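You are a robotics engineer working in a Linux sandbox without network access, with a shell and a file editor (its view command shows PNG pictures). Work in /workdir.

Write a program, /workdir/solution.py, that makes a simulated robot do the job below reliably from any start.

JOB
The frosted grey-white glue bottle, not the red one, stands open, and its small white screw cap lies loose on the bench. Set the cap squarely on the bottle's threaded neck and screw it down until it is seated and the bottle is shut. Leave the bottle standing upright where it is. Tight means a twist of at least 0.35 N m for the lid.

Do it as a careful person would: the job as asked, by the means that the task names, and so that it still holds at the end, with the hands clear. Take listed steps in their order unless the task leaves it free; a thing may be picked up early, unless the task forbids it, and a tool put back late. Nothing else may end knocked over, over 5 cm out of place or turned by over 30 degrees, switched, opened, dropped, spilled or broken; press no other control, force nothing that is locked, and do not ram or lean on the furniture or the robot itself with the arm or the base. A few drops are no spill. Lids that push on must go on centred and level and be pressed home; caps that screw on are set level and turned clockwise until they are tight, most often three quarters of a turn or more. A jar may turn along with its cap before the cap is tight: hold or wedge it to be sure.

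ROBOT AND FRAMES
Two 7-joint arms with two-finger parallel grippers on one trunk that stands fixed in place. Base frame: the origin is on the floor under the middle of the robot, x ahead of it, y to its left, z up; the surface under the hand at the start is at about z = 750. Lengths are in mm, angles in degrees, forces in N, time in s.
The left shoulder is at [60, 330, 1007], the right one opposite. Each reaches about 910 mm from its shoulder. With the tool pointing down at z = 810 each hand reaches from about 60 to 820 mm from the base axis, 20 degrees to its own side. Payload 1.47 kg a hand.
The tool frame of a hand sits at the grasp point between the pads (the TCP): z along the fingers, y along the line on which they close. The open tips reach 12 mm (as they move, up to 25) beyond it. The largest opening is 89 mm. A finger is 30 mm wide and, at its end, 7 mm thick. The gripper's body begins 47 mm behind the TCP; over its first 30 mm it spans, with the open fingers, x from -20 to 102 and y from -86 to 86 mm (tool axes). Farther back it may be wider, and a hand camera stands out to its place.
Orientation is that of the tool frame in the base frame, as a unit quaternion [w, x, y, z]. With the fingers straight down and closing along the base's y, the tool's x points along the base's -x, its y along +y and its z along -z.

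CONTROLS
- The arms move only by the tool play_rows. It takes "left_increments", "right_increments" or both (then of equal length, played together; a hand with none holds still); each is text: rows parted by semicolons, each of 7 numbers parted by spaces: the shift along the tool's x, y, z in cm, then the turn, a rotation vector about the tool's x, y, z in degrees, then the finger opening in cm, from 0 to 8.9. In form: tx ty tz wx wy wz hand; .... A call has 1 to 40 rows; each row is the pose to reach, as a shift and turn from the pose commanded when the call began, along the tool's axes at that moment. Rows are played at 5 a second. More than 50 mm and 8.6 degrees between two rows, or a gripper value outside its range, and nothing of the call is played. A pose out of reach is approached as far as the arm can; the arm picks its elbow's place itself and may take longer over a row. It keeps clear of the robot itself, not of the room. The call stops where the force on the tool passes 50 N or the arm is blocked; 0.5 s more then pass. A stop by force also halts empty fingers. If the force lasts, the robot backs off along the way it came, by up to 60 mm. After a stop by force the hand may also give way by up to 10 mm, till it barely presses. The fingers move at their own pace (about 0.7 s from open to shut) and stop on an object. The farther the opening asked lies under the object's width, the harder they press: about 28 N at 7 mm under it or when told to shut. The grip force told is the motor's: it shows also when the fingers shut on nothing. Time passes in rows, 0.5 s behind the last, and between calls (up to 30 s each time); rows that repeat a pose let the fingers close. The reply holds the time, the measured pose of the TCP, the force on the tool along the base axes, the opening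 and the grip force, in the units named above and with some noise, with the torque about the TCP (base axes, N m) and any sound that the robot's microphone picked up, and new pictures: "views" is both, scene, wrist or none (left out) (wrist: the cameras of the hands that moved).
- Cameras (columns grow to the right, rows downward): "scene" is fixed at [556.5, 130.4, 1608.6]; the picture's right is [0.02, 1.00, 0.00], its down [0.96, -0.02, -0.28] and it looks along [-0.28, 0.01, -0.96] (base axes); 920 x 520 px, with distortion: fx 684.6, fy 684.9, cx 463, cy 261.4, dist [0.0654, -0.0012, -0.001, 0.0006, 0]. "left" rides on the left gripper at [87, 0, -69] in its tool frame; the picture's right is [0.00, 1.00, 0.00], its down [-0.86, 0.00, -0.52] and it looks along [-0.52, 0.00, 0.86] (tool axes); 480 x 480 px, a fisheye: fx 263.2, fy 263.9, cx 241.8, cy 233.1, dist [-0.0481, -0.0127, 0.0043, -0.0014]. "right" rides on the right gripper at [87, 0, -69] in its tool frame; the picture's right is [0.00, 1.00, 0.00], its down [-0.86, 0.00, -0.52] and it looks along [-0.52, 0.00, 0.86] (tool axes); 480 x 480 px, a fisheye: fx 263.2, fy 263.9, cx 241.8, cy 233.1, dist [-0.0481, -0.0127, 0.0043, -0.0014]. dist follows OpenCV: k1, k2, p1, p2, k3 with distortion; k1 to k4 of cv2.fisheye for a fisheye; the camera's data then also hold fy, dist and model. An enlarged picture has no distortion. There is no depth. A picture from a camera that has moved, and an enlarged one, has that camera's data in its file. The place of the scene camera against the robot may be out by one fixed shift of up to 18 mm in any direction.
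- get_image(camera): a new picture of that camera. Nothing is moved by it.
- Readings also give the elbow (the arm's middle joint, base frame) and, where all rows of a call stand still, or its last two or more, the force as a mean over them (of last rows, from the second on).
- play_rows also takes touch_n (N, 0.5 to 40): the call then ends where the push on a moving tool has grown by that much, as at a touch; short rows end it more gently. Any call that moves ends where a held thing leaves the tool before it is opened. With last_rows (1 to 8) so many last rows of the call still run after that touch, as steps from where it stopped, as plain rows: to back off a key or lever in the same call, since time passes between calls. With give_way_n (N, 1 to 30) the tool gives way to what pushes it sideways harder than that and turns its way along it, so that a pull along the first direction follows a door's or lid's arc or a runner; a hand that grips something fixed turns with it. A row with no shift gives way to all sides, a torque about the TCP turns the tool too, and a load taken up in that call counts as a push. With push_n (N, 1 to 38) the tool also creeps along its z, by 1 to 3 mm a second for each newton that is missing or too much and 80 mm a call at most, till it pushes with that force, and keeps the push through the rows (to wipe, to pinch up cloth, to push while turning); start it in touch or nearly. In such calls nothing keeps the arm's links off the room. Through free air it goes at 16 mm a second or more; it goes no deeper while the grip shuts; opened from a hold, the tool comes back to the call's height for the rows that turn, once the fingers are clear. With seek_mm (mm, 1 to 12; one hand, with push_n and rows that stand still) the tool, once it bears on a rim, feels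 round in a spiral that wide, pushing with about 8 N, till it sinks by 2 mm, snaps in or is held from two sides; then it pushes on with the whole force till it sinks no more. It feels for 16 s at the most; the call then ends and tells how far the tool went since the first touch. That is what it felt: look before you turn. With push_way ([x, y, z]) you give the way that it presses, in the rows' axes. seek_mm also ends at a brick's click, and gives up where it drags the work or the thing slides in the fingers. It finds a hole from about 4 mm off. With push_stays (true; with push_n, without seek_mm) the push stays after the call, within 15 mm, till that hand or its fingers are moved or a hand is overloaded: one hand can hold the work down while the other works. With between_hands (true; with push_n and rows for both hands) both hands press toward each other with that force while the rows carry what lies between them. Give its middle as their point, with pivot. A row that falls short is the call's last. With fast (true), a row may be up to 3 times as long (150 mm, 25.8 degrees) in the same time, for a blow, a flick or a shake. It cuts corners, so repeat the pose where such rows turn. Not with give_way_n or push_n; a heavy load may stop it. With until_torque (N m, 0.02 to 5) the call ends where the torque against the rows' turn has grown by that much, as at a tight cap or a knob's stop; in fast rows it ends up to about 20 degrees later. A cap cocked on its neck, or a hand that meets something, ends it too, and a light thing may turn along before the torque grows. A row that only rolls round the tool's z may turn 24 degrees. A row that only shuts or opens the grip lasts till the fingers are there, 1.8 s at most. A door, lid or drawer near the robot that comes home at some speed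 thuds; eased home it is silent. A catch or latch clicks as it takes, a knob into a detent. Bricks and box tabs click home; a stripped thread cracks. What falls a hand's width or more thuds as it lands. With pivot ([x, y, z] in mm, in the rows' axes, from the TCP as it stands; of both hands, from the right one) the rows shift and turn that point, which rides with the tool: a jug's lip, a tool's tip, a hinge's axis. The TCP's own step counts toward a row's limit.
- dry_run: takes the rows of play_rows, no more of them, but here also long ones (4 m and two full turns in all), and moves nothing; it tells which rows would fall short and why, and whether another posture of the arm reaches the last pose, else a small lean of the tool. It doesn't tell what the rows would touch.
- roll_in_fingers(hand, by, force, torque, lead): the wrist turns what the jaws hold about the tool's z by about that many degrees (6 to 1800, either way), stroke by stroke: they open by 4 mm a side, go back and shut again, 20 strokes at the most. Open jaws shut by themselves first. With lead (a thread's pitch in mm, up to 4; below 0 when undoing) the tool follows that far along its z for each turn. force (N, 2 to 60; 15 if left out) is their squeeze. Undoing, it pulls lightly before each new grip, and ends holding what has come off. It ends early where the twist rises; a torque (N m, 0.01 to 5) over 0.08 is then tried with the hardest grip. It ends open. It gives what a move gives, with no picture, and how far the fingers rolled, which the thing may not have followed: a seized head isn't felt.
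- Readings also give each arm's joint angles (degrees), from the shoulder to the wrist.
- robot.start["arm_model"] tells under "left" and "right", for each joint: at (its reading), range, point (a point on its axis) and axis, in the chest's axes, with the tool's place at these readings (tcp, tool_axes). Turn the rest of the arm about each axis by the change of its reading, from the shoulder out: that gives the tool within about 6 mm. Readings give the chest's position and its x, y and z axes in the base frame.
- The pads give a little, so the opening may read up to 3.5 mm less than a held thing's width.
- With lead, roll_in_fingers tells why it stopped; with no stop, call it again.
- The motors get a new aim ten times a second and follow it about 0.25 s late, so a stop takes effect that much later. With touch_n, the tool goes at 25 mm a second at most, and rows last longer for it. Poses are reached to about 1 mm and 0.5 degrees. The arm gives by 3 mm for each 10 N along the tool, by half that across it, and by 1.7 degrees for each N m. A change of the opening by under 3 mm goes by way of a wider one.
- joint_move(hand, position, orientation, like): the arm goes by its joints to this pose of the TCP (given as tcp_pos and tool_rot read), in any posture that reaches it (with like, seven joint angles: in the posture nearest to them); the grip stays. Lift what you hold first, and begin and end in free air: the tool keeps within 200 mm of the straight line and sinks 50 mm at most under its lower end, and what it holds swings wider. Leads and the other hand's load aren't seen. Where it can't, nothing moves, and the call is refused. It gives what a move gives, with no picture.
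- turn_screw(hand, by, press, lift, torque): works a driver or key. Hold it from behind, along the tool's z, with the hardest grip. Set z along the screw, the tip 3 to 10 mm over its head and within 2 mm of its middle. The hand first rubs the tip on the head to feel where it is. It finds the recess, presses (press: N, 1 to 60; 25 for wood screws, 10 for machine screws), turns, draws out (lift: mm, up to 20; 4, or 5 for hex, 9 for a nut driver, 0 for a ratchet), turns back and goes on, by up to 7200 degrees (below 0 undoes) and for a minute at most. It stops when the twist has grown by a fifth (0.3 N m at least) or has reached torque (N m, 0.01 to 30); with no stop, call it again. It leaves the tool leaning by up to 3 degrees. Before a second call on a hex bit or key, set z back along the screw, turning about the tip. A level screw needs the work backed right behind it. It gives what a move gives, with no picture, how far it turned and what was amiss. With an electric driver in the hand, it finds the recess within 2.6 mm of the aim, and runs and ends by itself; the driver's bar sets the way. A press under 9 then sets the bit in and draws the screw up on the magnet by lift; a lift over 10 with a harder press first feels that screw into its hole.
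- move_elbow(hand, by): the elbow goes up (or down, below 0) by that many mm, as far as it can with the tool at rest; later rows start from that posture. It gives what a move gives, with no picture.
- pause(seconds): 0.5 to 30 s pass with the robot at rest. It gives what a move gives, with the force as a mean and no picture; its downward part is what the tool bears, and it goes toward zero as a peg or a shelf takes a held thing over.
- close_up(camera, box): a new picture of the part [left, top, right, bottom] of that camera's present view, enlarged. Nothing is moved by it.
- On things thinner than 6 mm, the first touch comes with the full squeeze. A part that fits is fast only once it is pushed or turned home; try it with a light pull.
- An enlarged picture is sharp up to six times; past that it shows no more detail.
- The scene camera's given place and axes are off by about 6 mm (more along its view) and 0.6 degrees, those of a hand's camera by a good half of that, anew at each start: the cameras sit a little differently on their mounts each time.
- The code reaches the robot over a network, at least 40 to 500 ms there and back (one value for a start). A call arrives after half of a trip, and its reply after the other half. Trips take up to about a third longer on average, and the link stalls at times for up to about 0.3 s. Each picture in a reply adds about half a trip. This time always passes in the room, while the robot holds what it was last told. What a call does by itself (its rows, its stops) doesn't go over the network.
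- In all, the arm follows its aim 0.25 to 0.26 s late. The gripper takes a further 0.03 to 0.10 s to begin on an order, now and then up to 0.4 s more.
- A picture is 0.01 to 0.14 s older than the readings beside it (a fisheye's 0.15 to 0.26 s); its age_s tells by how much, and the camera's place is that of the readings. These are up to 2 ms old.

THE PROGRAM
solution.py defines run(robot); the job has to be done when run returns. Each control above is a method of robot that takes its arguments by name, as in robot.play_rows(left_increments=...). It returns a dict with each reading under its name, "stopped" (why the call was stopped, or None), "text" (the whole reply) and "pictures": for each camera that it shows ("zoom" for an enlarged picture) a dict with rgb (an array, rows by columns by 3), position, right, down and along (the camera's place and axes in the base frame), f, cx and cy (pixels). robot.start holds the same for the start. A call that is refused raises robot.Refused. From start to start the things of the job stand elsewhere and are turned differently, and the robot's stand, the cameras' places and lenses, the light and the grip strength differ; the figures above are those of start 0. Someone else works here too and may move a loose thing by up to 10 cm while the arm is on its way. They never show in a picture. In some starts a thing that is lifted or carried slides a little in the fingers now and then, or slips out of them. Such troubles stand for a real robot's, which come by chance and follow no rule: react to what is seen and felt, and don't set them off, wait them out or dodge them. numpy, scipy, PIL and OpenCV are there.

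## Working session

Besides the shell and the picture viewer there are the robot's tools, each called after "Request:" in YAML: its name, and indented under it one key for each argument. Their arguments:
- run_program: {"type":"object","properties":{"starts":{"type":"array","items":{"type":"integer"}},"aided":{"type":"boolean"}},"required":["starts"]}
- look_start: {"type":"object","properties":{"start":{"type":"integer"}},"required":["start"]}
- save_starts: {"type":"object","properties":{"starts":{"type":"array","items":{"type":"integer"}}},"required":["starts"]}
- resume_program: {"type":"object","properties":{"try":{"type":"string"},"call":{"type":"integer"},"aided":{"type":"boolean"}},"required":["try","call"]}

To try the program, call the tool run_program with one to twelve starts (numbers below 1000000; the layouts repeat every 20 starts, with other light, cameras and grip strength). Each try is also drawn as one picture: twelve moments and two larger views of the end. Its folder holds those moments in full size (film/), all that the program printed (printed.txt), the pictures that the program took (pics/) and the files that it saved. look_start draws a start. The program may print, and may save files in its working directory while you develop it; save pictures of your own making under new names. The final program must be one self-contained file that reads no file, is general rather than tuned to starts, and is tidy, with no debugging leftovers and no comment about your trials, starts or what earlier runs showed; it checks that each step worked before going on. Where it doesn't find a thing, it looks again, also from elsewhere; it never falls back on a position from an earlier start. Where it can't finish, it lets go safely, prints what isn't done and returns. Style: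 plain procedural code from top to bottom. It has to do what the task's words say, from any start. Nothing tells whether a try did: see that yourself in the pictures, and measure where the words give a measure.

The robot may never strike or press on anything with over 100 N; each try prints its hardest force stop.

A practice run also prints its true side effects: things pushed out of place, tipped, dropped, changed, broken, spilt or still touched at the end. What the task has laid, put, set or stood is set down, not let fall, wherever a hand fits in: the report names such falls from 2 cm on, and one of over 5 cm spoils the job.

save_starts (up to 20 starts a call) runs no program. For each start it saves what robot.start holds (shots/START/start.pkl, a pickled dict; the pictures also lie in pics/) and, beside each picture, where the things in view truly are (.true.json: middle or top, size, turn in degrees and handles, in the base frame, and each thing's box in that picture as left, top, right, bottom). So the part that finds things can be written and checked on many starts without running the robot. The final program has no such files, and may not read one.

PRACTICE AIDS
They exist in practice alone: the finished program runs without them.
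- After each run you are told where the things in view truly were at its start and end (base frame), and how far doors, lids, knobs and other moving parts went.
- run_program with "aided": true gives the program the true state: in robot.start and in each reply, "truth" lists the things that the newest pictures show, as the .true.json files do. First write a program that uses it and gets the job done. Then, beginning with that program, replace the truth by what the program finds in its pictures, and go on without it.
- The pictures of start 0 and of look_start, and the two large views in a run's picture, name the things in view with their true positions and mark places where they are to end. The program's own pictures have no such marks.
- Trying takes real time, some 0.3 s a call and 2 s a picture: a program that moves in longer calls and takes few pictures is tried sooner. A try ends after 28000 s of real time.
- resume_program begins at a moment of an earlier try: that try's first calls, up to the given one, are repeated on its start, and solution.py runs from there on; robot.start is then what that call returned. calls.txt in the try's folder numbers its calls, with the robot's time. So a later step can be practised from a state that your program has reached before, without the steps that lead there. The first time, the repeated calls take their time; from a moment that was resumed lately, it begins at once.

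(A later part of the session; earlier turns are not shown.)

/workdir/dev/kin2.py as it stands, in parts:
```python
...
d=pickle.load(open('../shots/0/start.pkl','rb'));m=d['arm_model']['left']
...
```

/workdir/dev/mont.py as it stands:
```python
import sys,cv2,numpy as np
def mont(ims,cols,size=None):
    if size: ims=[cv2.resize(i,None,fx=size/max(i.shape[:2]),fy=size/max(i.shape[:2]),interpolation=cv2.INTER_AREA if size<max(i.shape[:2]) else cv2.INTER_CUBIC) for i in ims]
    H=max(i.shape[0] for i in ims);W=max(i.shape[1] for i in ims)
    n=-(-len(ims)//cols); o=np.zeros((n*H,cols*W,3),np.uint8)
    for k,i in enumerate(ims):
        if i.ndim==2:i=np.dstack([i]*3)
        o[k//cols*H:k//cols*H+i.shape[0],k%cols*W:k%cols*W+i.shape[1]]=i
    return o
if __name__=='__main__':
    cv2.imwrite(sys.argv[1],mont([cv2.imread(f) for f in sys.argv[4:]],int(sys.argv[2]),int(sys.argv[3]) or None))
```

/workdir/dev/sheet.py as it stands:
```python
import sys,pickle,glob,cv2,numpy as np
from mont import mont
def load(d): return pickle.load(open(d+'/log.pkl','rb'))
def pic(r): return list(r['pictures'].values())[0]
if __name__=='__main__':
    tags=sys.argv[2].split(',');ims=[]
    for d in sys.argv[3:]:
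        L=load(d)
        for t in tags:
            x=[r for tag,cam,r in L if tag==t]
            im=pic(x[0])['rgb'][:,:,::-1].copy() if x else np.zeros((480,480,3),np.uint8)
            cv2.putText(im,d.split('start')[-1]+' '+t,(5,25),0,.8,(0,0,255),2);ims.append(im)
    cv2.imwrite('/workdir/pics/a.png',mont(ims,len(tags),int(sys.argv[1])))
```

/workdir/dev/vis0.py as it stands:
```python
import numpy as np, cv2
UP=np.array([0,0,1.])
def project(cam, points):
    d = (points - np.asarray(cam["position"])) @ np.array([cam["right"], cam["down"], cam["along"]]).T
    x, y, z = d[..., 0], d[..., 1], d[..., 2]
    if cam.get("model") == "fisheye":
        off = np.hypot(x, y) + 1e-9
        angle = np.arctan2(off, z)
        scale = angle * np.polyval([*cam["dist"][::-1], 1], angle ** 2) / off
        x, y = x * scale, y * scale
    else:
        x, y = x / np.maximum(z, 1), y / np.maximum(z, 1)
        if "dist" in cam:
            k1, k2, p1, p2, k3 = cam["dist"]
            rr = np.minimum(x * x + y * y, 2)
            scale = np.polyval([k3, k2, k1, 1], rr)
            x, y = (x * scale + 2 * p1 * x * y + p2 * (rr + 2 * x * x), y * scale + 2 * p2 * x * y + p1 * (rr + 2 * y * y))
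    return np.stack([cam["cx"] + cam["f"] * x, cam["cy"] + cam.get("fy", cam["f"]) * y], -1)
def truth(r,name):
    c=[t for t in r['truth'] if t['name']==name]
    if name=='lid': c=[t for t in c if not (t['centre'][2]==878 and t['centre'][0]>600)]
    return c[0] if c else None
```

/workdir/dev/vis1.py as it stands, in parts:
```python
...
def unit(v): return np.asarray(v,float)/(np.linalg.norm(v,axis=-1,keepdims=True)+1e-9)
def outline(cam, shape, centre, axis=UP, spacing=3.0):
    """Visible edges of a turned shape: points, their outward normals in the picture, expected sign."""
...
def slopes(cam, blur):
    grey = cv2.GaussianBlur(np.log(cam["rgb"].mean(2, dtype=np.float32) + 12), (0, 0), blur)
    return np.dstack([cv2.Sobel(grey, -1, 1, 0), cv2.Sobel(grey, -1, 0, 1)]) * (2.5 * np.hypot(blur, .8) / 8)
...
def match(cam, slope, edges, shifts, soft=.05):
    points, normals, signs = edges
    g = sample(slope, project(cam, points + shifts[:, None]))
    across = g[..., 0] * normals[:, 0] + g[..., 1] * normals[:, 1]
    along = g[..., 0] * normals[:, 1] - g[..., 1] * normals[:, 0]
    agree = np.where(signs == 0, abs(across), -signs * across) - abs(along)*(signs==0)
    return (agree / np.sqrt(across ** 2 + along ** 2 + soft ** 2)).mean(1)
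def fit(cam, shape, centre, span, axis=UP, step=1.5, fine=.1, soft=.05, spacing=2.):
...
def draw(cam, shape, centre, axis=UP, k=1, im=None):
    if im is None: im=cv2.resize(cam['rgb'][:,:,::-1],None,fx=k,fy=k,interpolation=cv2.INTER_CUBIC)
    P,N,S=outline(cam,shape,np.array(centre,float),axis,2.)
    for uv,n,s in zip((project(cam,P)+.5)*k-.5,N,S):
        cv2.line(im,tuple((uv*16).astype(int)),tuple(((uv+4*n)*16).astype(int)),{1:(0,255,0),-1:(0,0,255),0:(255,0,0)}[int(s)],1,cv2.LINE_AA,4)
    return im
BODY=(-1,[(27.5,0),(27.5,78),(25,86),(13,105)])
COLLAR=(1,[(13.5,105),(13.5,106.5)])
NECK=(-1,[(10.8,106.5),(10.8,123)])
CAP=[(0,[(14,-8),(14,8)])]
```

View /workdir/pics/a.png

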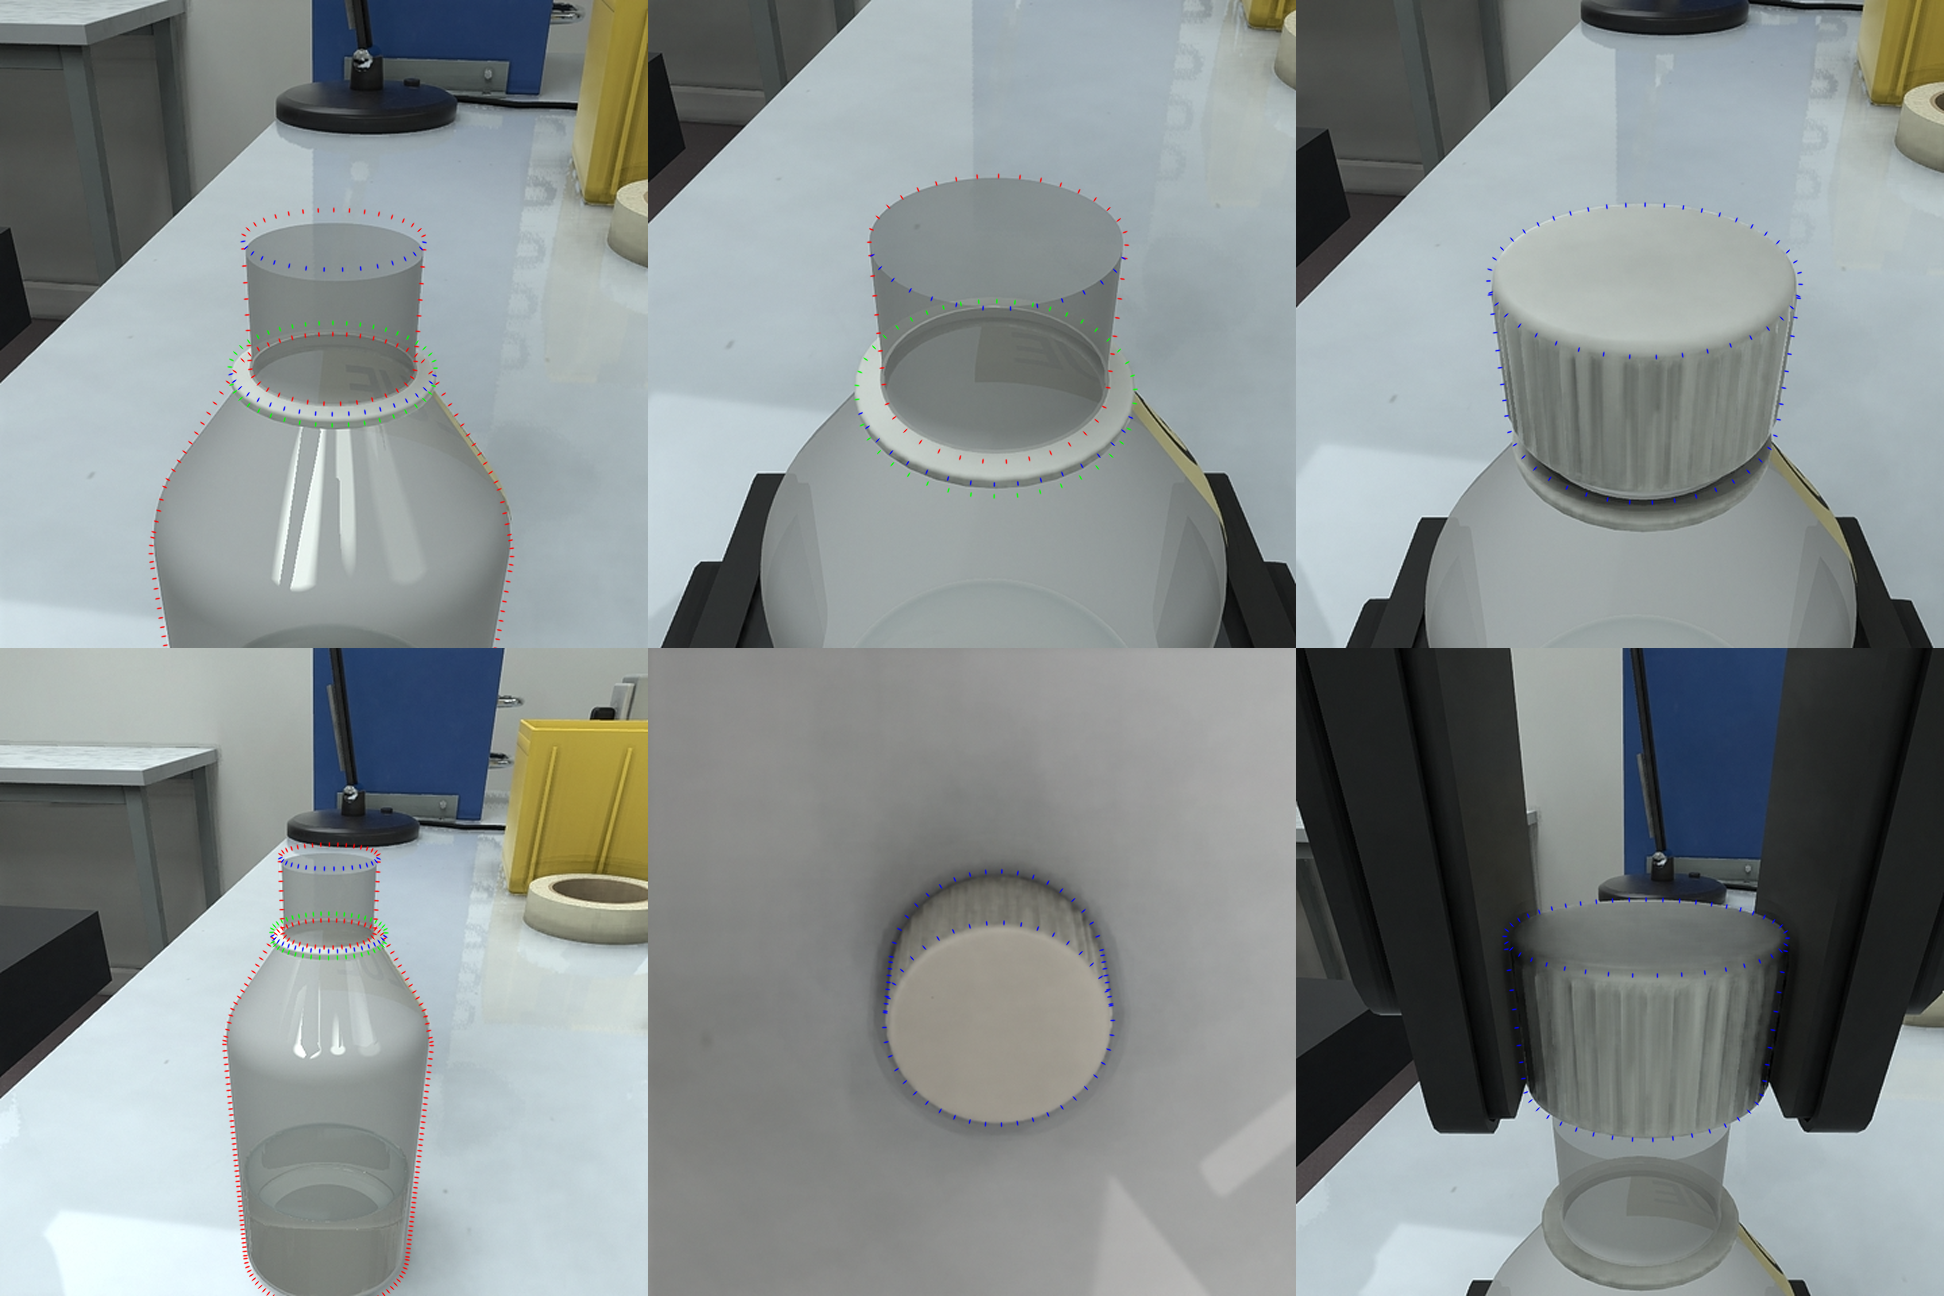

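```bash
cd /workdir/dev; cat > fitdims.py <<'E'
from vis1 import *
from sheet import *
D=[]
for s in (2,3,5,7,10,11,13,19):
    L=load(f'../runs/009_start{s}')
    g=lambda tag:[r for t,c,r in L if t==tag][0]
    c=np.array(truth(g('close'),'glue bottle')['centre']);c[2]=750
    cams=[pic(g('prez')),pic(g('close'))]
    p,_=fit(cams[0],[BODY,COLLAR,NECK],c,(8,8,8))
    D.append([cams,c,p])
def shape(v):
    return [(-1,[(v[0]-v[10],0),(v[0],v[10]),(v[0],v[1]),(v[2],v[3]),(v[4],v[5])]),(1,[(v[6],v[5]),(v[6],v[7])]),(-1,[(v[8],v[7]),(v[8],v[9])])]
v=np.array([27.5,78,25,86,13,105,13.5,106.5,10.6,121.7,2])
for blur in (3,2,1.2,1.2):
    SL=[[slopes(c,blur) for c in d[0]] for d in D]
    def sc(v,i,p): return sum(match(c,s,outline(c,shape(v),p,UP,2.),np.zeros((1,3)),.15)[0] for c,s in zip(D[i][0],SL[i]))
    for i in range(len(D)):
        D[i][2]=minimize(lambda p:-sc(v,i,p),D[i][2],method='Nelder-Mead',options=dict(initial_simplex=D[i][2]+np.vstack([np.zeros(3),np.eye(3)*.4]),xatol=.02,fatol=1e-3)).x
    for k in range(len(v)):
        T=np.linspace(-1,1,9)*blur*.3*(3 if k in(1,3) else 1)
        S=[sum(sc(v+t*np.eye(len(v))[k],i,D[i][2]) for i in range(len(D))) for t in T]
        v[k]+=T[np.argmax(S)]
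    print(np.round(v,2),max(S)/16)
print(np.round([d[2]-d[1] for d in D],1))
ims=[draw(c,shape(v),D[i][2],k=1.35) for i in (1,2,5) for c in D[i][0]]
cv2.imwrite('../pics/a.png',mont(ims,3))
E
time python3 fitdims.py
```

```text
[ 27.72  80.03  25.68  86.    12.1  105.22  13.05 106.72  11.05 121.25
   2.9 ] 0.4555396742674135
[ 27.72  80.03  25.52  86.    12.1  105.07  13.05 106.72  11.05 121.4
   3.5 ] 0.4612918751275863
[ 27.64  80.3   25.62  86.    12.01 105.07  13.41 106.36  11.14 121.49
   3.86] 0.440969533155798
[ 27.64  80.3   25.62  86.    12.01 105.07  13.41 106.36  11.14 121.49
   4.04] 0.4427128804903488
[[-5.6  5.  -2.1]
 [ 1.8 -0.8  2. ]
 [ 0.4 -6.7  3. ]
 [-0.1  1.8  3.8]
 [-2.9  0.6 -0.5]
 [ 4.1 -5.   5. ]
 [-0.4 -0.3  3.6]
 [-2.9  6.  -3.6]]
real	0m42.393s
user	0m41.597s
sys	0m0.873s
```

View /workdir/pics/a.png

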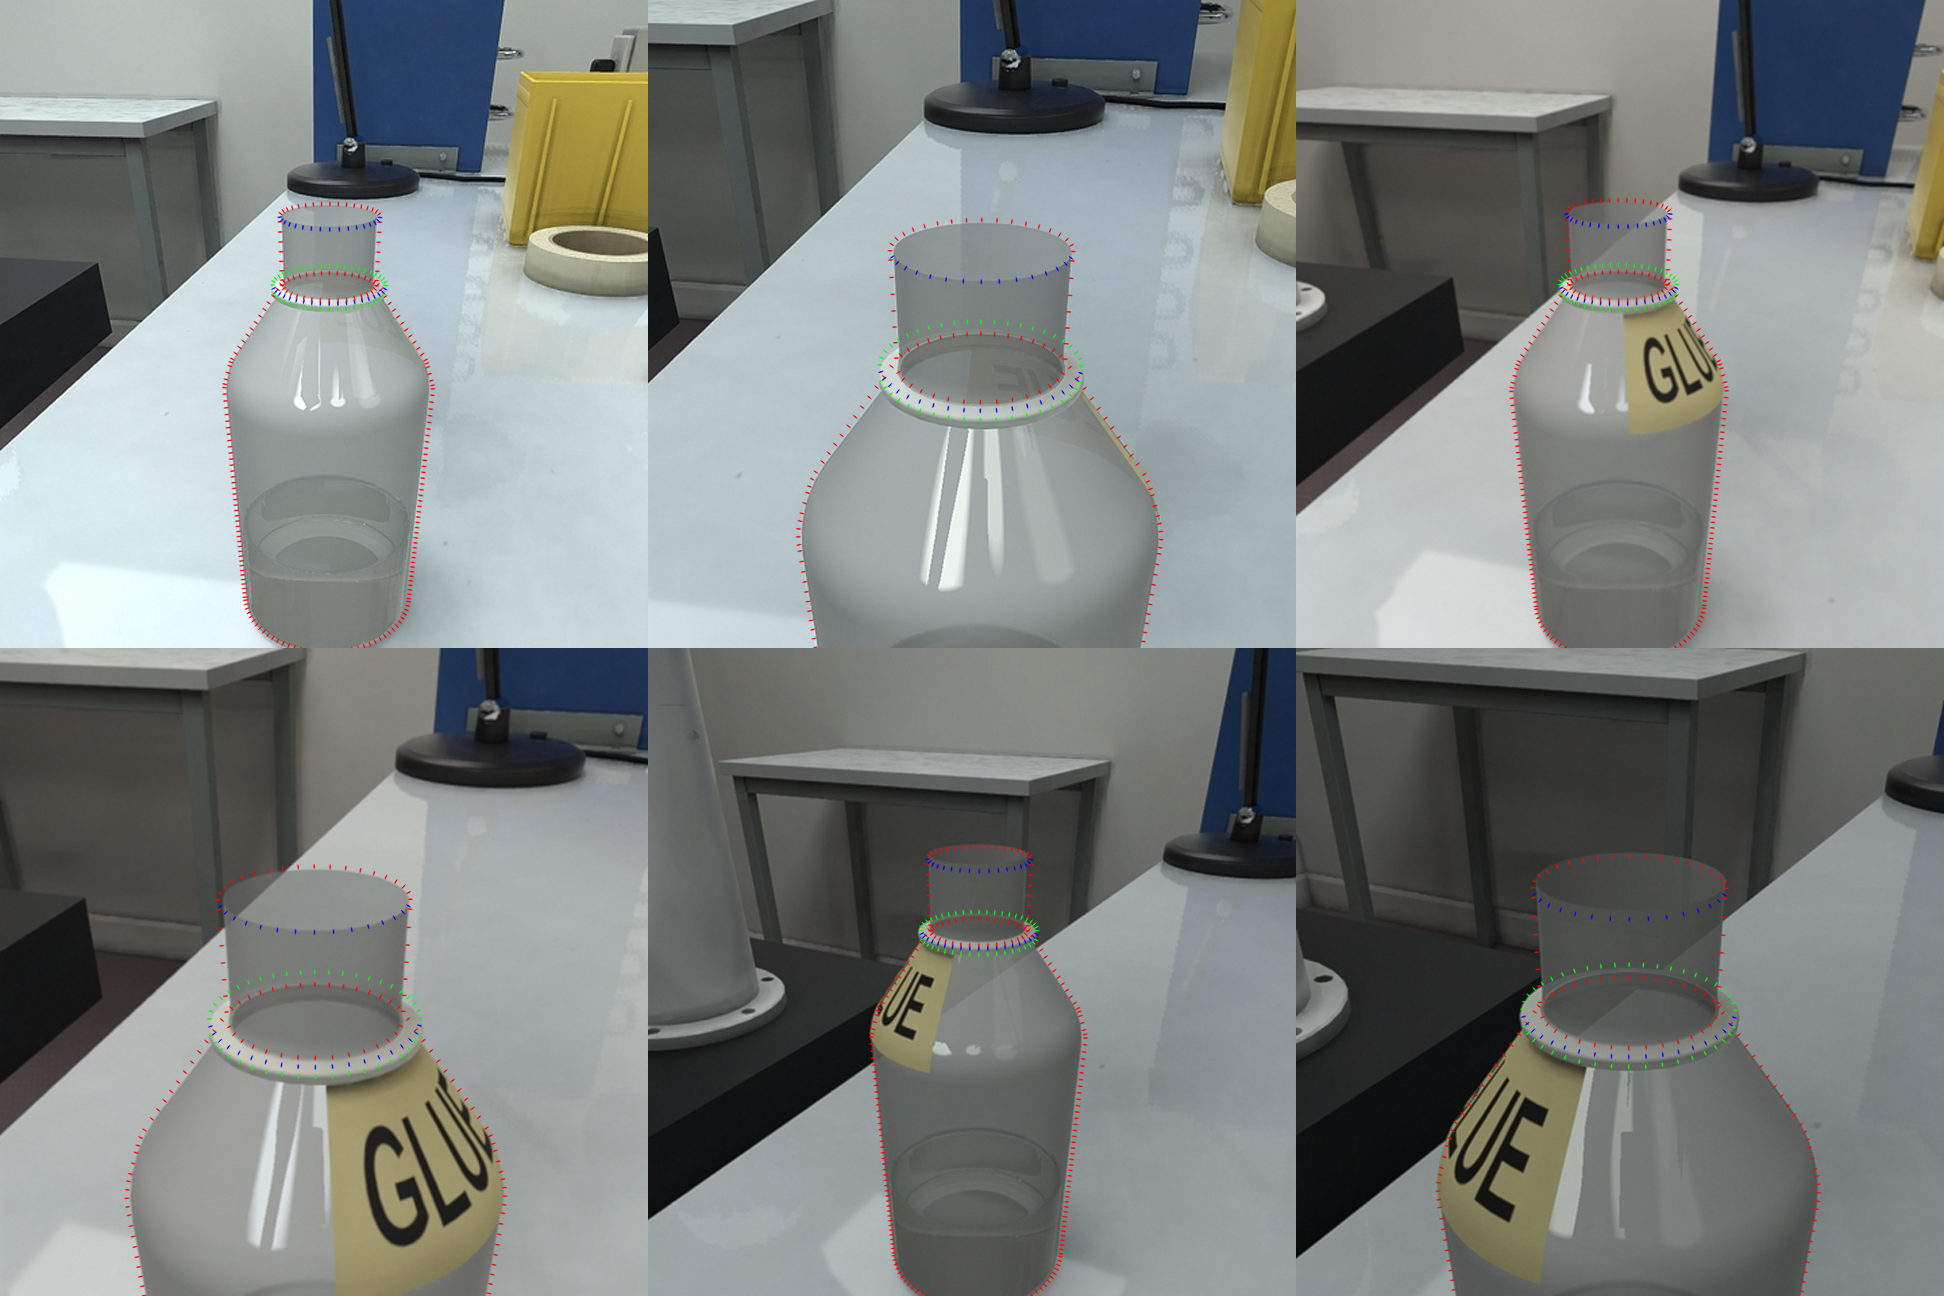

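```bash
cd /workdir/dev; cat > vis2.py <<'E'
from vis1 import *
BODY=(-1,[(25.5,-123),(27.5,-120),(27.5,-41),(25.5,-35.5),(12,-16.5)])
COLLAR=(1,[(13.4,-16.9),(13.8,-16.4),(13.8,-15.8),(13.4,-15.3)])
NECK=(-1,[(11.1,-15.2),(11.1,0)])
def fit(cam, shape, centre, span, depth=0, axis=UP, step=1.5, fine=.1, soft=.05, spacing=2.):
    ray=unit(centre-cam['position'])
    if depth:
        a=unit(np.cross(ray,cam['down']));basis=np.array([a,np.cross(ray,a),3*ray])
    else: basis=np.eye(3)
    counts=np.ceil(np.array([span,span,depth/3])/step)
    while True:
        shifts = np.stack(np.meshgrid(*[np.arange(-n,n+1) * step for n in counts]), -1).reshape(-1, 3)@basis
        scale = cam["f"] / np.linalg.norm(centre - cam["position"])
        slope = slopes(cam, max(1.0, 0.45 * step * scale))
        scores = match(cam, slope, outline(cam, shape, centre, axis, spacing), shifts, soft)
        centre = centre + shifts[scores.argmax()]
        if step <= fine: return centre, scores.max()
        step /= 2; counts = np.where(counts > 0, 4, 0)
E
cat > rel.py <<'E'
from vis2 import *
from sheet import *
import sys
rng=np.random.default_rng(0)
def ev(CAP,soft,show=False):
  E=[];ims=[]
  for s in (2,3,5,7,10,11,13,19):
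    L=load(f'../runs/009_start{s}')
    g=lambda tag:([r for t,c,r in L if t==tag]+[None])[0]
    b=np.array(truth(g('held'),'glue bottle')['centre']);b[2]=873
    cam=pic(g('held'));u=unit(cam['along']*[1,1,0]);F=np.array([u,np.cross(UP,u),UP])
    n,sn=fit(cam,[COLLAR,NECK],b+rng.uniform(-2,2,3),10,12,soft=soft)
    n2,sn2=fit(cam,[BODY,COLLAR,NECK],b+rng.uniform(-2,2,3),10,12,soft=soft)
    n3,sn3=fit(pic(g('close')),[BODY,COLLAR,NECK],b+rng.uniform(-2,2,3),10,12,soft=soft)
    line=f'{s:2d} neck {np.round(F@(n-b),1)} {sn:.2f} {np.round(F@(n2-n),1)} {sn2:.2f} {np.round(F@(n3-n),1)} {sn3:.2f}'
    ims.append(draw(cam,[COLLAR,NECK],n));e=[]
    for tag in('above1','above2','touch','done'):
        r=g(tag);t=truth(r,'lid')
        if t is None: e.append([np.nan]*3);ims.append(pic(r)['rgb']);continue
        c=np.array(t['centre'])
        p,sc=fit(pic(r),CAP,c+n-b+rng.uniform(-3,3,3),10,10,soft=soft)
        e.append(F@(p-c-(n-b)));line+=f' | {np.round(e[-1],1)} {sc:.2f}'
        ims.append(draw(pic(r),CAP,p))
    E.append(e)
    if show:print(line)
  print(CAP,soft,np.round(np.nanmean(E,0),2).tolist(),np.round(np.nanstd(E,0),2).tolist())
  return ims
if __name__=='__main__':
  ims=ev(CAP,.1,True)
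  cv2.imwrite('../pics/a.png',mont(ims,10,200))
E
time python3 rel.py
```

```text
 2 neck [ 6.   4.5 -3.6] 0.64 [ 1.3 -0.  -0.8] 0.29 [-0.3  0.   0. ] 0.49 | [ 1.3 -0.  -1.1] 0.54 | [ 0.6 -0.4 -0.4] 0.63 | [ 0.3  0.5 -0.2] 0.50 | [-0.7 -0.1 -1. ] 0.56
 3 neck [-1.1 -1.4  0.3] 0.68 [ 0.5 -0.  -0.3] 0.27 [-0.   0.6  0.1] 0.45 | [ 0.6 -0.5 -0.1] 0.62 | [ 1.1 -0.2 -0.5] 0.53 | [ 1.6  0.2 -1.7] 0.56 | [ 0.8  0.  -1.8] 0.55
 5 neck [-6.9  0.8  1.2] 0.63 [ 0.5 -0.  -0.4] 0.29 [-0.1 -0.3  0.3] 0.39 | [0.4 1.  0.4] 0.62 | [ 1.1  0.4 -0.7] 0.56 | [ 0.9  0.1 -1.4] 0.57 | [-0.1  0.2 -0.9] 0.61
 7 neck [ 1.5 -0.3  2.1] 0.66 [-0.3  0.1  0.1] 0.28 [ 0.1 -0.1  0.5] 0.43 | [0.5 0.2 0.2] 0.53 | [0.7 0.9 0.2] 0.49 | [  5.1  -1.2 -12.6] 0.34 | [ 1.7 -0.5 -1.3] 0.54
10 neck [ 0.4  2.6 -1.9] 0.65 [ 0.8  0.  -0.5] 0.28 [-0.1  1.   0.1] 0.46 | [ 1.1 -1.5  0.4] 0.65 | [ 1.4 -0.2 -0.6] 0.58 | [ 1.9 -0.8 -1.6] 0.53 | [ 1.  -0.2 -0.8] 0.56
11 neck [-7.9 -2.   5.3] 0.37 [ 0.2 -0.1 -0.4] 0.18 [-0.2  0.8 -0.1] 0.24 | [18.7 -0.4  1.2] 0.63 | [ 0.5  1.3 -1.1] 0.64 | [ 3.   0.2 -1.7] 0.59 | [ 0.5  1.  -1.7] 0.70
13 neck [-0.3  0.8  1.4] 0.67 [-0.1 -0.   0.1] 0.25 [ 0.1 -0.5  0.6] 0.48 | [-0.6 -1.3  0.3] 0.64 | [ 0.8 -0.5 -0.5] 0.54 | [ 0.8  0.4 -0.6] 0.51 | [-0.4 -0.5 -0.5] 0.59
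19 neck [ 8.8 -2.5 -7.1] 0.49 [-18.8   1.2  12.5] 0.09 [-2.5  1.1  2.3] 0.22 | [-1.   2.1  1.7] 0.44 | [-0.1  0.8  1.2] 0.56 | [ 0.8 -0.7 -0.5] 0.52 | [-1.3 -0.   0.7] 0.71
[(0, [(14, -8), (14, 8)])] 0.1 [[2.63, -0.06, 0.38], [0.77, 0.27, -0.32], [1.8, -0.18, -2.53], [0.18, -0.01, -0.92]] [[6.13, 1.1, 0.8], [0.44, 0.63, 0.65], [1.48, 0.6, 3.84], [0.93, 0.45, 0.72]]
real	0m12.872s
user	0m12.366s
sys	0m0.946s
```

View /workdir/pics/a.png

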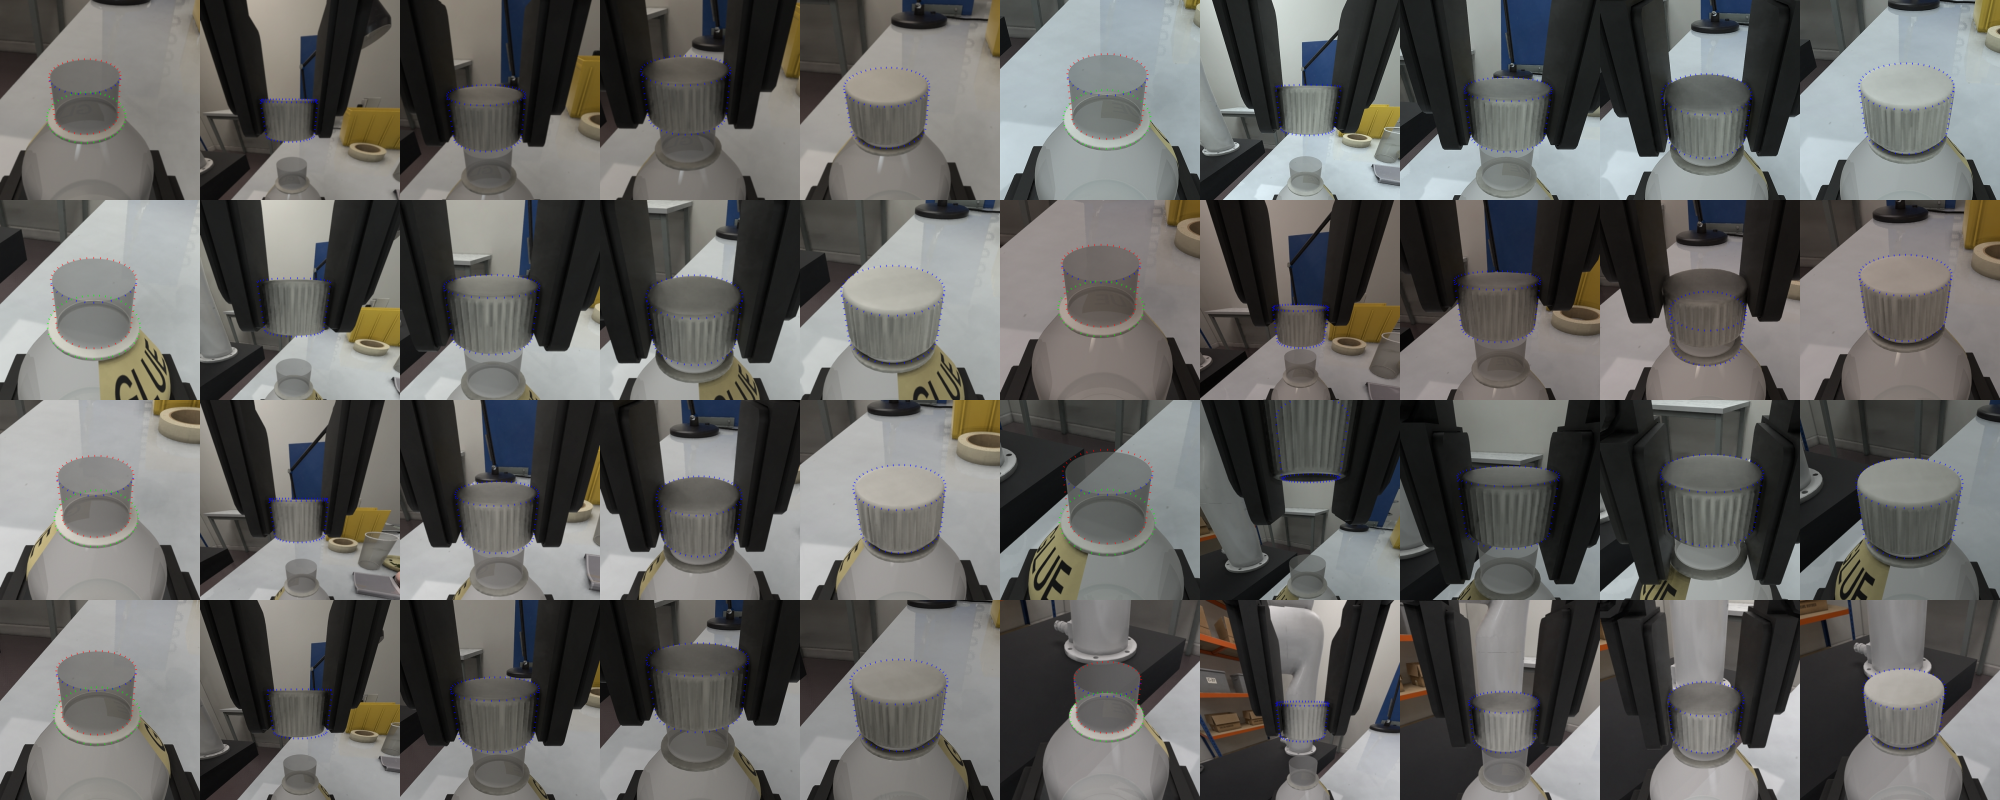

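```bash
cd /workdir/dev; cat > vis3.py <<'E'
from vis1 import *
BODY=(-1,[(25.5,-123),(27.5,-120),(27.5,-41),(25.5,-35.5),(12,-16.5)])
COLLAR=(1,[(13.4,-16.9),(13.8,-16.4),(13.8,-15.8),(13.4,-15.3)])
NECK=(0,[(11.1,-15.2),(11.1,0)])
def peaks(points, scores, apart, count):
    found=[];scores=scores.copy()
    while len(found)<count and scores.max()>-1:
        k=scores.argmax();found.append((scores[k],points[k]))
        scores[np.linalg.norm(points-points[k],axis=1)<apart]=-1
    return found
def lattice(*counts):
    return np.stack(np.meshgrid(*[np.arange(-n,n+1.) for n in counts]), -1).reshape(-1, 3)
def fit(cam, shape, centre, span, depth=0, axis=UP, step=1.2, fine=.16, soft=.08, spacing=2.,beam=5):
    ray=unit(centre-cam['position'])
    if depth:
        a=unit(np.cross(ray,cam['down']));basis=np.array([a,np.cross(ray,a),3*ray])
    else: basis=np.eye(3)
    scale = cam["f"] / np.linalg.norm(centre - cam["position"])
    counts=np.ceil(np.array([span,span,depth/3])/step);found=[(0,centre)]
    while step>fine/2:
        shifts = lattice(*counts)*step@basis
        slope = slopes(cam, max(1.0, 0.4 * step * scale))
        scores = np.concatenate([match(cam, slope, outline(cam, shape, c, axis, spacing), shifts, soft) for _,c in found])
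        found = peaks(np.vstack([c+shifts for _,c in found]),scores,4,beam)
        step /= 2; counts = np.where(counts > 0, 3, 0)
    return found[0][::-1]
def sweep(cam, shape, z, step=3., soft=.05, box=(180,760,-480,480),spacing=4.,blur=1.2):
    slope=slopes(cam,blur);shifts=lattice(7,7,0)*step;P=[];S=[]
    for x in np.arange(box[0],box[1],15*step):
        for y in np.arange(box[2],box[3],15*step):
            c=np.array([x,y,z]);uv=project(cam,c)
            if (uv<-20).any() or (uv>np.array(cam['rgb'].shape[1::-1])+20).any(): continue
            P.append(c+shifts);S.append(match(cam,slope,outline(cam,shape,c,UP,spacing),shifts,soft))
    return np.vstack(P),np.concatenate(S)
E
sed -i 's/from vis2/from vis3/' rel.py; time python3 rel.py
cat > wide.py <<'E'
from vis3 import *
from sheet import *
import glob,json,time
V=[]
for d in sorted(glob.glob('../runs/00[89]_*')):
    L=load(d);T={}
    for t,c,r in L:
        if t=='park':
            for n in('glue bottle','lid'):
                if truth(r,n):T[n]=np.array(truth(r,n)['centre'])
    V.append((d[-9:],T,[(c,pic(r)) for t,c,r in L if t=='park']))
if __name__=='__main__':
  for name,shape,z in(('glue bottle',[BODY,COLLAR,NECK],873),('lid',[(1,[(14,8)])],758),('lid',CAP,758)):
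    print(name,shape)
    for d,T,cams in V:
        line=d
        for c,cam in cams:
            P,S=sweep(cam,shape,z)
            near=np.linalg.norm((P-T[name])[:,:2],axis=1)<35
            k=np.where(near,-1,S).argmax()
            line+=f' | {c[0]} {S[near].max() if near.any() else 0:.2f} {S[k]:.2f} {P[k][:2].astype(int)}'
        print(line)
E
time python3 wide.py
```

```text
 2 neck [ 5.8  4.4 -3.6] 0.62 [ 1.3  0.1 -0.8] 0.28 [ 0.4  0.1 -0.3] 0.48 | [ 1.6 -0.1 -1.2] 0.54 | [ 0.9 -0.3 -0.6] 0.63 | [ 1.7  0.9 -0.7] 0.50 | [-0.5 -0.  -0.9] 0.56
 3 neck [-1.2 -1.4  0.4] 0.66 [ 0.6 -0.1 -0.4] 0.25 [0.1 0.6 0. ] 0.44 | [ 0.4  0.4 -0.1] 0.63 | [ 1.2 -0.2 -0.5] 0.50 | [ 2.   0.2 -1.8] 0.57 | [ 0.3 -0.1 -1.4] 0.55
 5 neck [-7.   0.8  1.3] 0.62 [ 0.6  0.1 -0.4] 0.28 [-0.1 -0.2  0.3] 0.43 | [0.2 1.  0.3] 0.62 | [ 1.1  0.1 -0.7] 0.55 | [ 0.9  0.1 -1.4] 0.56 | [ 0.   0.2 -1. ] 0.60
 7 neck [ 1.4 -0.3  2. ] 0.63 [-0.   0.1  0.2] 0.27 [ 0.1 -0.   0.6] 0.42 | [1.  0.5 0.3] 0.53 | [1.  0.9 0.1] 0.48 | [ 1.6  0.1 -1. ] 0.51 | [ 0.8 -0.2 -0.9] 0.53
10 neck [ 0.5  2.6 -2. ] 0.63 [ 0.6  0.  -0.5] 0.27 [-0.5  1.   0.3] 0.44 | [ 1.4 -1.4  0.3] 0.64 | [ 1.3 -0.1 -0.6] 0.58 | [ 1.7 -0.8 -1.5] 0.52 | [ 1.  -0.1 -0.8] 0.54
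11 neck [-7.4 -2.2  4.6] 0.58 [ 0.1  0.1 -0.1] 0.26 [ 0.6  0.8 -0.4] 0.38 | [11.5 -1.3  1.2] 0.64 | [-0.1  1.6 -0.5] 0.64 | [ 1.9  0.8 -0.8] 0.58 | [-0.   1.2 -1.1] 0.69
13 neck [-0.6  0.8  1.5] 0.65 [ 0.6 -0.1 -0.4] 0.24 [ 0.6 -0.4  0.3] 0.47 | [ 0.2 -1.3  0.1] 0.65 | [ 1.2 -0.4 -0.7] 0.53 | [ 1.5 -0.1 -0.9] 0.50 | [ 0.  -0.4 -0.8] 0.59
19 neck [ 7.4 -2.3 -5.8] 0.80 [ 0.4  0.  -0.1] 0.23 [-1.2  0.7  1.1] 0.21 | [1.5 1.7 0.4] 0.44 | [ 1.2 -0.5 -0.1] 0.55 | [ 2.  -0.9 -1.8] 0.51 | [ 0.1 -0.4 -0.5] 0.70
[(0, [(14, -8), (14, 8)])] 0.1 [[2.21, -0.05, 0.18], [0.97, 0.14, -0.44], [1.68, 0.05, -1.26], [0.21, 0.02, -0.93]] [[3.56, 1.08, 0.63], [0.41, 0.68, 0.27], [0.33, 0.61, 0.41], [0.47, 0.48, 0.24]]
glue bottle [(-1, [(25.5, -123), (27.5, -120), (27.5, -41), (25.5, -35.5), (12, -16.5)]), (1, [(13.4, -16.9), (13.8, -16.4), (13.8, -15.8), (13.4, -15.3)]), (0, [(11.1, -15.2), (11.1, 0)])]
08_start0 | s 0.74 0.46 [477  -6] | l 0.77 0.36 [606 300] | r 0.00 0.43 [ 732 -300]
08_start1 | s 0.21 0.29 [ 180 -297] | l 0.33 0.35 [594 411] | r 0.07 0.40 [ 678 -273]
8_start12 | s 0.70 0.53 [453 -69] | l 0.64 0.61 [699 144] | r 0.58 0.43 [357 -33]
8_start17 | s 0.84 0.46 [216 285] | l 0.74 0.35 [492 300] | r 0.00 0.38 [ 675 -291]
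08_start6 | s 0.65 0.55 [699 144] | l 0.00 0.57 [696 153] | r 0.67 0.34 [ 585 -438]
08_start9 | s 0.68 0.59 [723 156] | l 0.22 0.58 [705 144] | r 0.61 0.33 [186 141]
9_start10 | s 0.71 0.60 [417 135] | l 0.86 0.35 [315 123] | r 0.00 0.39 [ 741 -294]
9_start11 | s 0.47 0.48 [420 156] | l 0.70 0.37 [564 303] | r 0.14 0.37 [ 195 -162]
9_start13 | s 0.83 0.44 [519 -12] | l 0.84 0.35 [327 126] | r 0.33 0.41 [ 738 -279]
9_start19 | s 0.83 0.66 [669 147] | l 0.36 0.40 [561 258] | r 0.32 0.40 [ 198 -174]
09_start2 | s 0.50 0.44 [474 -42] | l 0.76 0.35 [606 267] | r 0.00 0.50 [ 723 -306]
09_start3 | s 0.83 0.68 [705  87] | l 0.73 0.33 [609 420] | r 0.44 0.40 [420  12]
09_start4 | s 0.03 0.60 [660   0] | l 0.65 0.38 [603 375] | r 0.15 0.45 [ 741 -282]
09_start5 | s 0.64 0.49 [396 180] | l 0.76 0.32 [615 267] | r 0.20 0.45 [ 231 -444]
09_start7 | s 0.36 0.43 [399 123] | l 0.72 0.40 [567 261] | r 0.00 0.38 [ 741 -264]
09_start8 | s 0.40 0.58 [723  15] | l 0.72 0.34 [606 258] | r 0.00 0.43 [ 234 -453]
lid [(1, [(14, 8)])]
08_start0 | s 0.96 0.83 [249 180] | l 0.93 0.73 [177 372] | r 0.90 0.80 [ 186 -414]
08_start1 | s 0.91 0.72 [216 201] | l 0.94 0.83 [690 444] | r 0.90 0.78 [660  48]
8_start12 | s 0.98 0.80 [ 390 -306] | l 0.93 0.86 [711 -21] | r 0.95 0.82 [264  72]
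8_start17 | s 0.31 0.70 [426 201] | l 0.93 0.71 [243 150] | r 0.87 0.83 [ 189 -408]
08_start6 | s 0.95 0.88 [729 195] | l 0.92 0.85 [705 387] | r 0.93 0.66 [192  27]
08_start9 | s 0.97 0.74 [ 522 -174] | l 0.91 0.76 [714 -15] | r 0.95 0.78 [255 -84]
9_start10 | s 0.97 0.74 [207 120] | l 0.93 0.71 [243 150] | r 0.88 0.77 [ 192 -429]
9_start11 | s 0.97 0.73 [423 159] | l 0.85 0.82 [696 447] | r 0.92 0.78 [ 180 -411]
9_start13 | s 0.98 0.81 [276 144] | l 0.92 0.76 [249 150] | r 0.88 0.84 [ 189 -408]
9_start19 | s 0.96 0.78 [672 195] | l 0.93 0.78 [162  18] | r 0.88 0.77 [678 -36]
09_start2 | s 0.97 0.67 [204 -27] | l 0.95 0.71 [678 483] | r 0.90 0.74 [ 186 -429]
09_start3 | s 0.93 0.68 [195  42] | l 0.90 0.69 [240 150] | r 0.87 0.77 [ 186 -420]
09_start4 | s 0.94 0.63 [702  18] | l 0.92 0.77 [696 -36] | r 0.91 0.73 [684 -33]
09_start5 | s 0.97 0.70 [372 261] | l 0.90 0.73 [174 -42] | r 0.61 0.82 [717  -9]
09_start7 | s 0.95 0.73 [396 168] | l 0.94 0.78 [666 -21] | r 0.93 0.74 [ 684 -357]
09_start8 | s 0.94 0.68 [720  15] | l 0.89 0.72 [678 474] | r 0.88 0.78 [714  -9]
lid [(0, [(14, -8), (14, 8)])]
08_start0 | s 0.73 0.75 [483 156] | l 0.58 0.64 [483 141] | r 0.55 0.43 [ 186 -414]
08_start1 | s 0.67 0.40 [192 462] | l 0.60 0.57 [171 216] | r 0.53 0.43 [ 198 -249]
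8_start12 | s 0.90 0.79 [300  -3] | l 0.55 0.52 [ 366 -117] | r 0.62 0.58 [273  63]
8_start17 | s 0.16 0.78 [489 336] | l 0.60 0.57 [465 372] | r 0.51 0.55 [ 189 -408]
08_start6 | s 0.76 0.80 [ 468 -180] | l 0.57 0.47 [705 -12] | r 0.68 0.74 [ 465 -168]
08_start9 | s 0.79 0.80 [ 345 -117] | l 0.54 0.50 [708 -21] | r 0.61 0.70 [267 -90]
9_start10 | s 0.72 0.73 [567 120] | l 0.59 0.74 [558 114] | r 0.54 0.48 [ 192 -420]
9_start11 | s 0.88 0.47 [423 162] | l 0.54 0.70 [267 204] | r 0.57 0.44 [672  45]
9_start13 | s 0.84 0.75 [447  66] | l 0.55 0.65 [447  48] | r 0.54 0.56 [ 189 -408]
9_start19 | s 0.72 0.83 [279  60] | l 0.59 0.50 [276  75] | r 0.54 0.44 [ 192 -120]
09_start2 | s 0.72 0.56 [339 150] | l 0.62 0.70 [381 183] | r 0.57 0.43 [ 243 -207]
09_start3 | s 0.83 0.77 [456  39] | l 0.55 0.58 [414 -18] | r 0.54 0.47 [714 -66]
09_start4 | s 0.69 0.54 [660 -12] | l 0.58 0.63 [246 195] | r 0.56 0.47 [657 -21]
09_start5 | s 0.77 0.78 [402 114] | l 0.55 0.60 [381  81] | r 0.36 0.46 [ 183 -417]
09_start7 | s 0.70 0.53 [396 168] | l 0.60 0.71 [405 201] | r 0.60 0.46 [654  -9]
09_start8 | s 0.72 0.76 [465 165] | l 0.55 0.72 [465 156] | r 0.52 0.41 [ 183 -414]
real	0m18.179s
user	0m17.232s
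sys	0m1.368s

real	2m58.213s
user	2m57.043s
sys	0m0.771s
```

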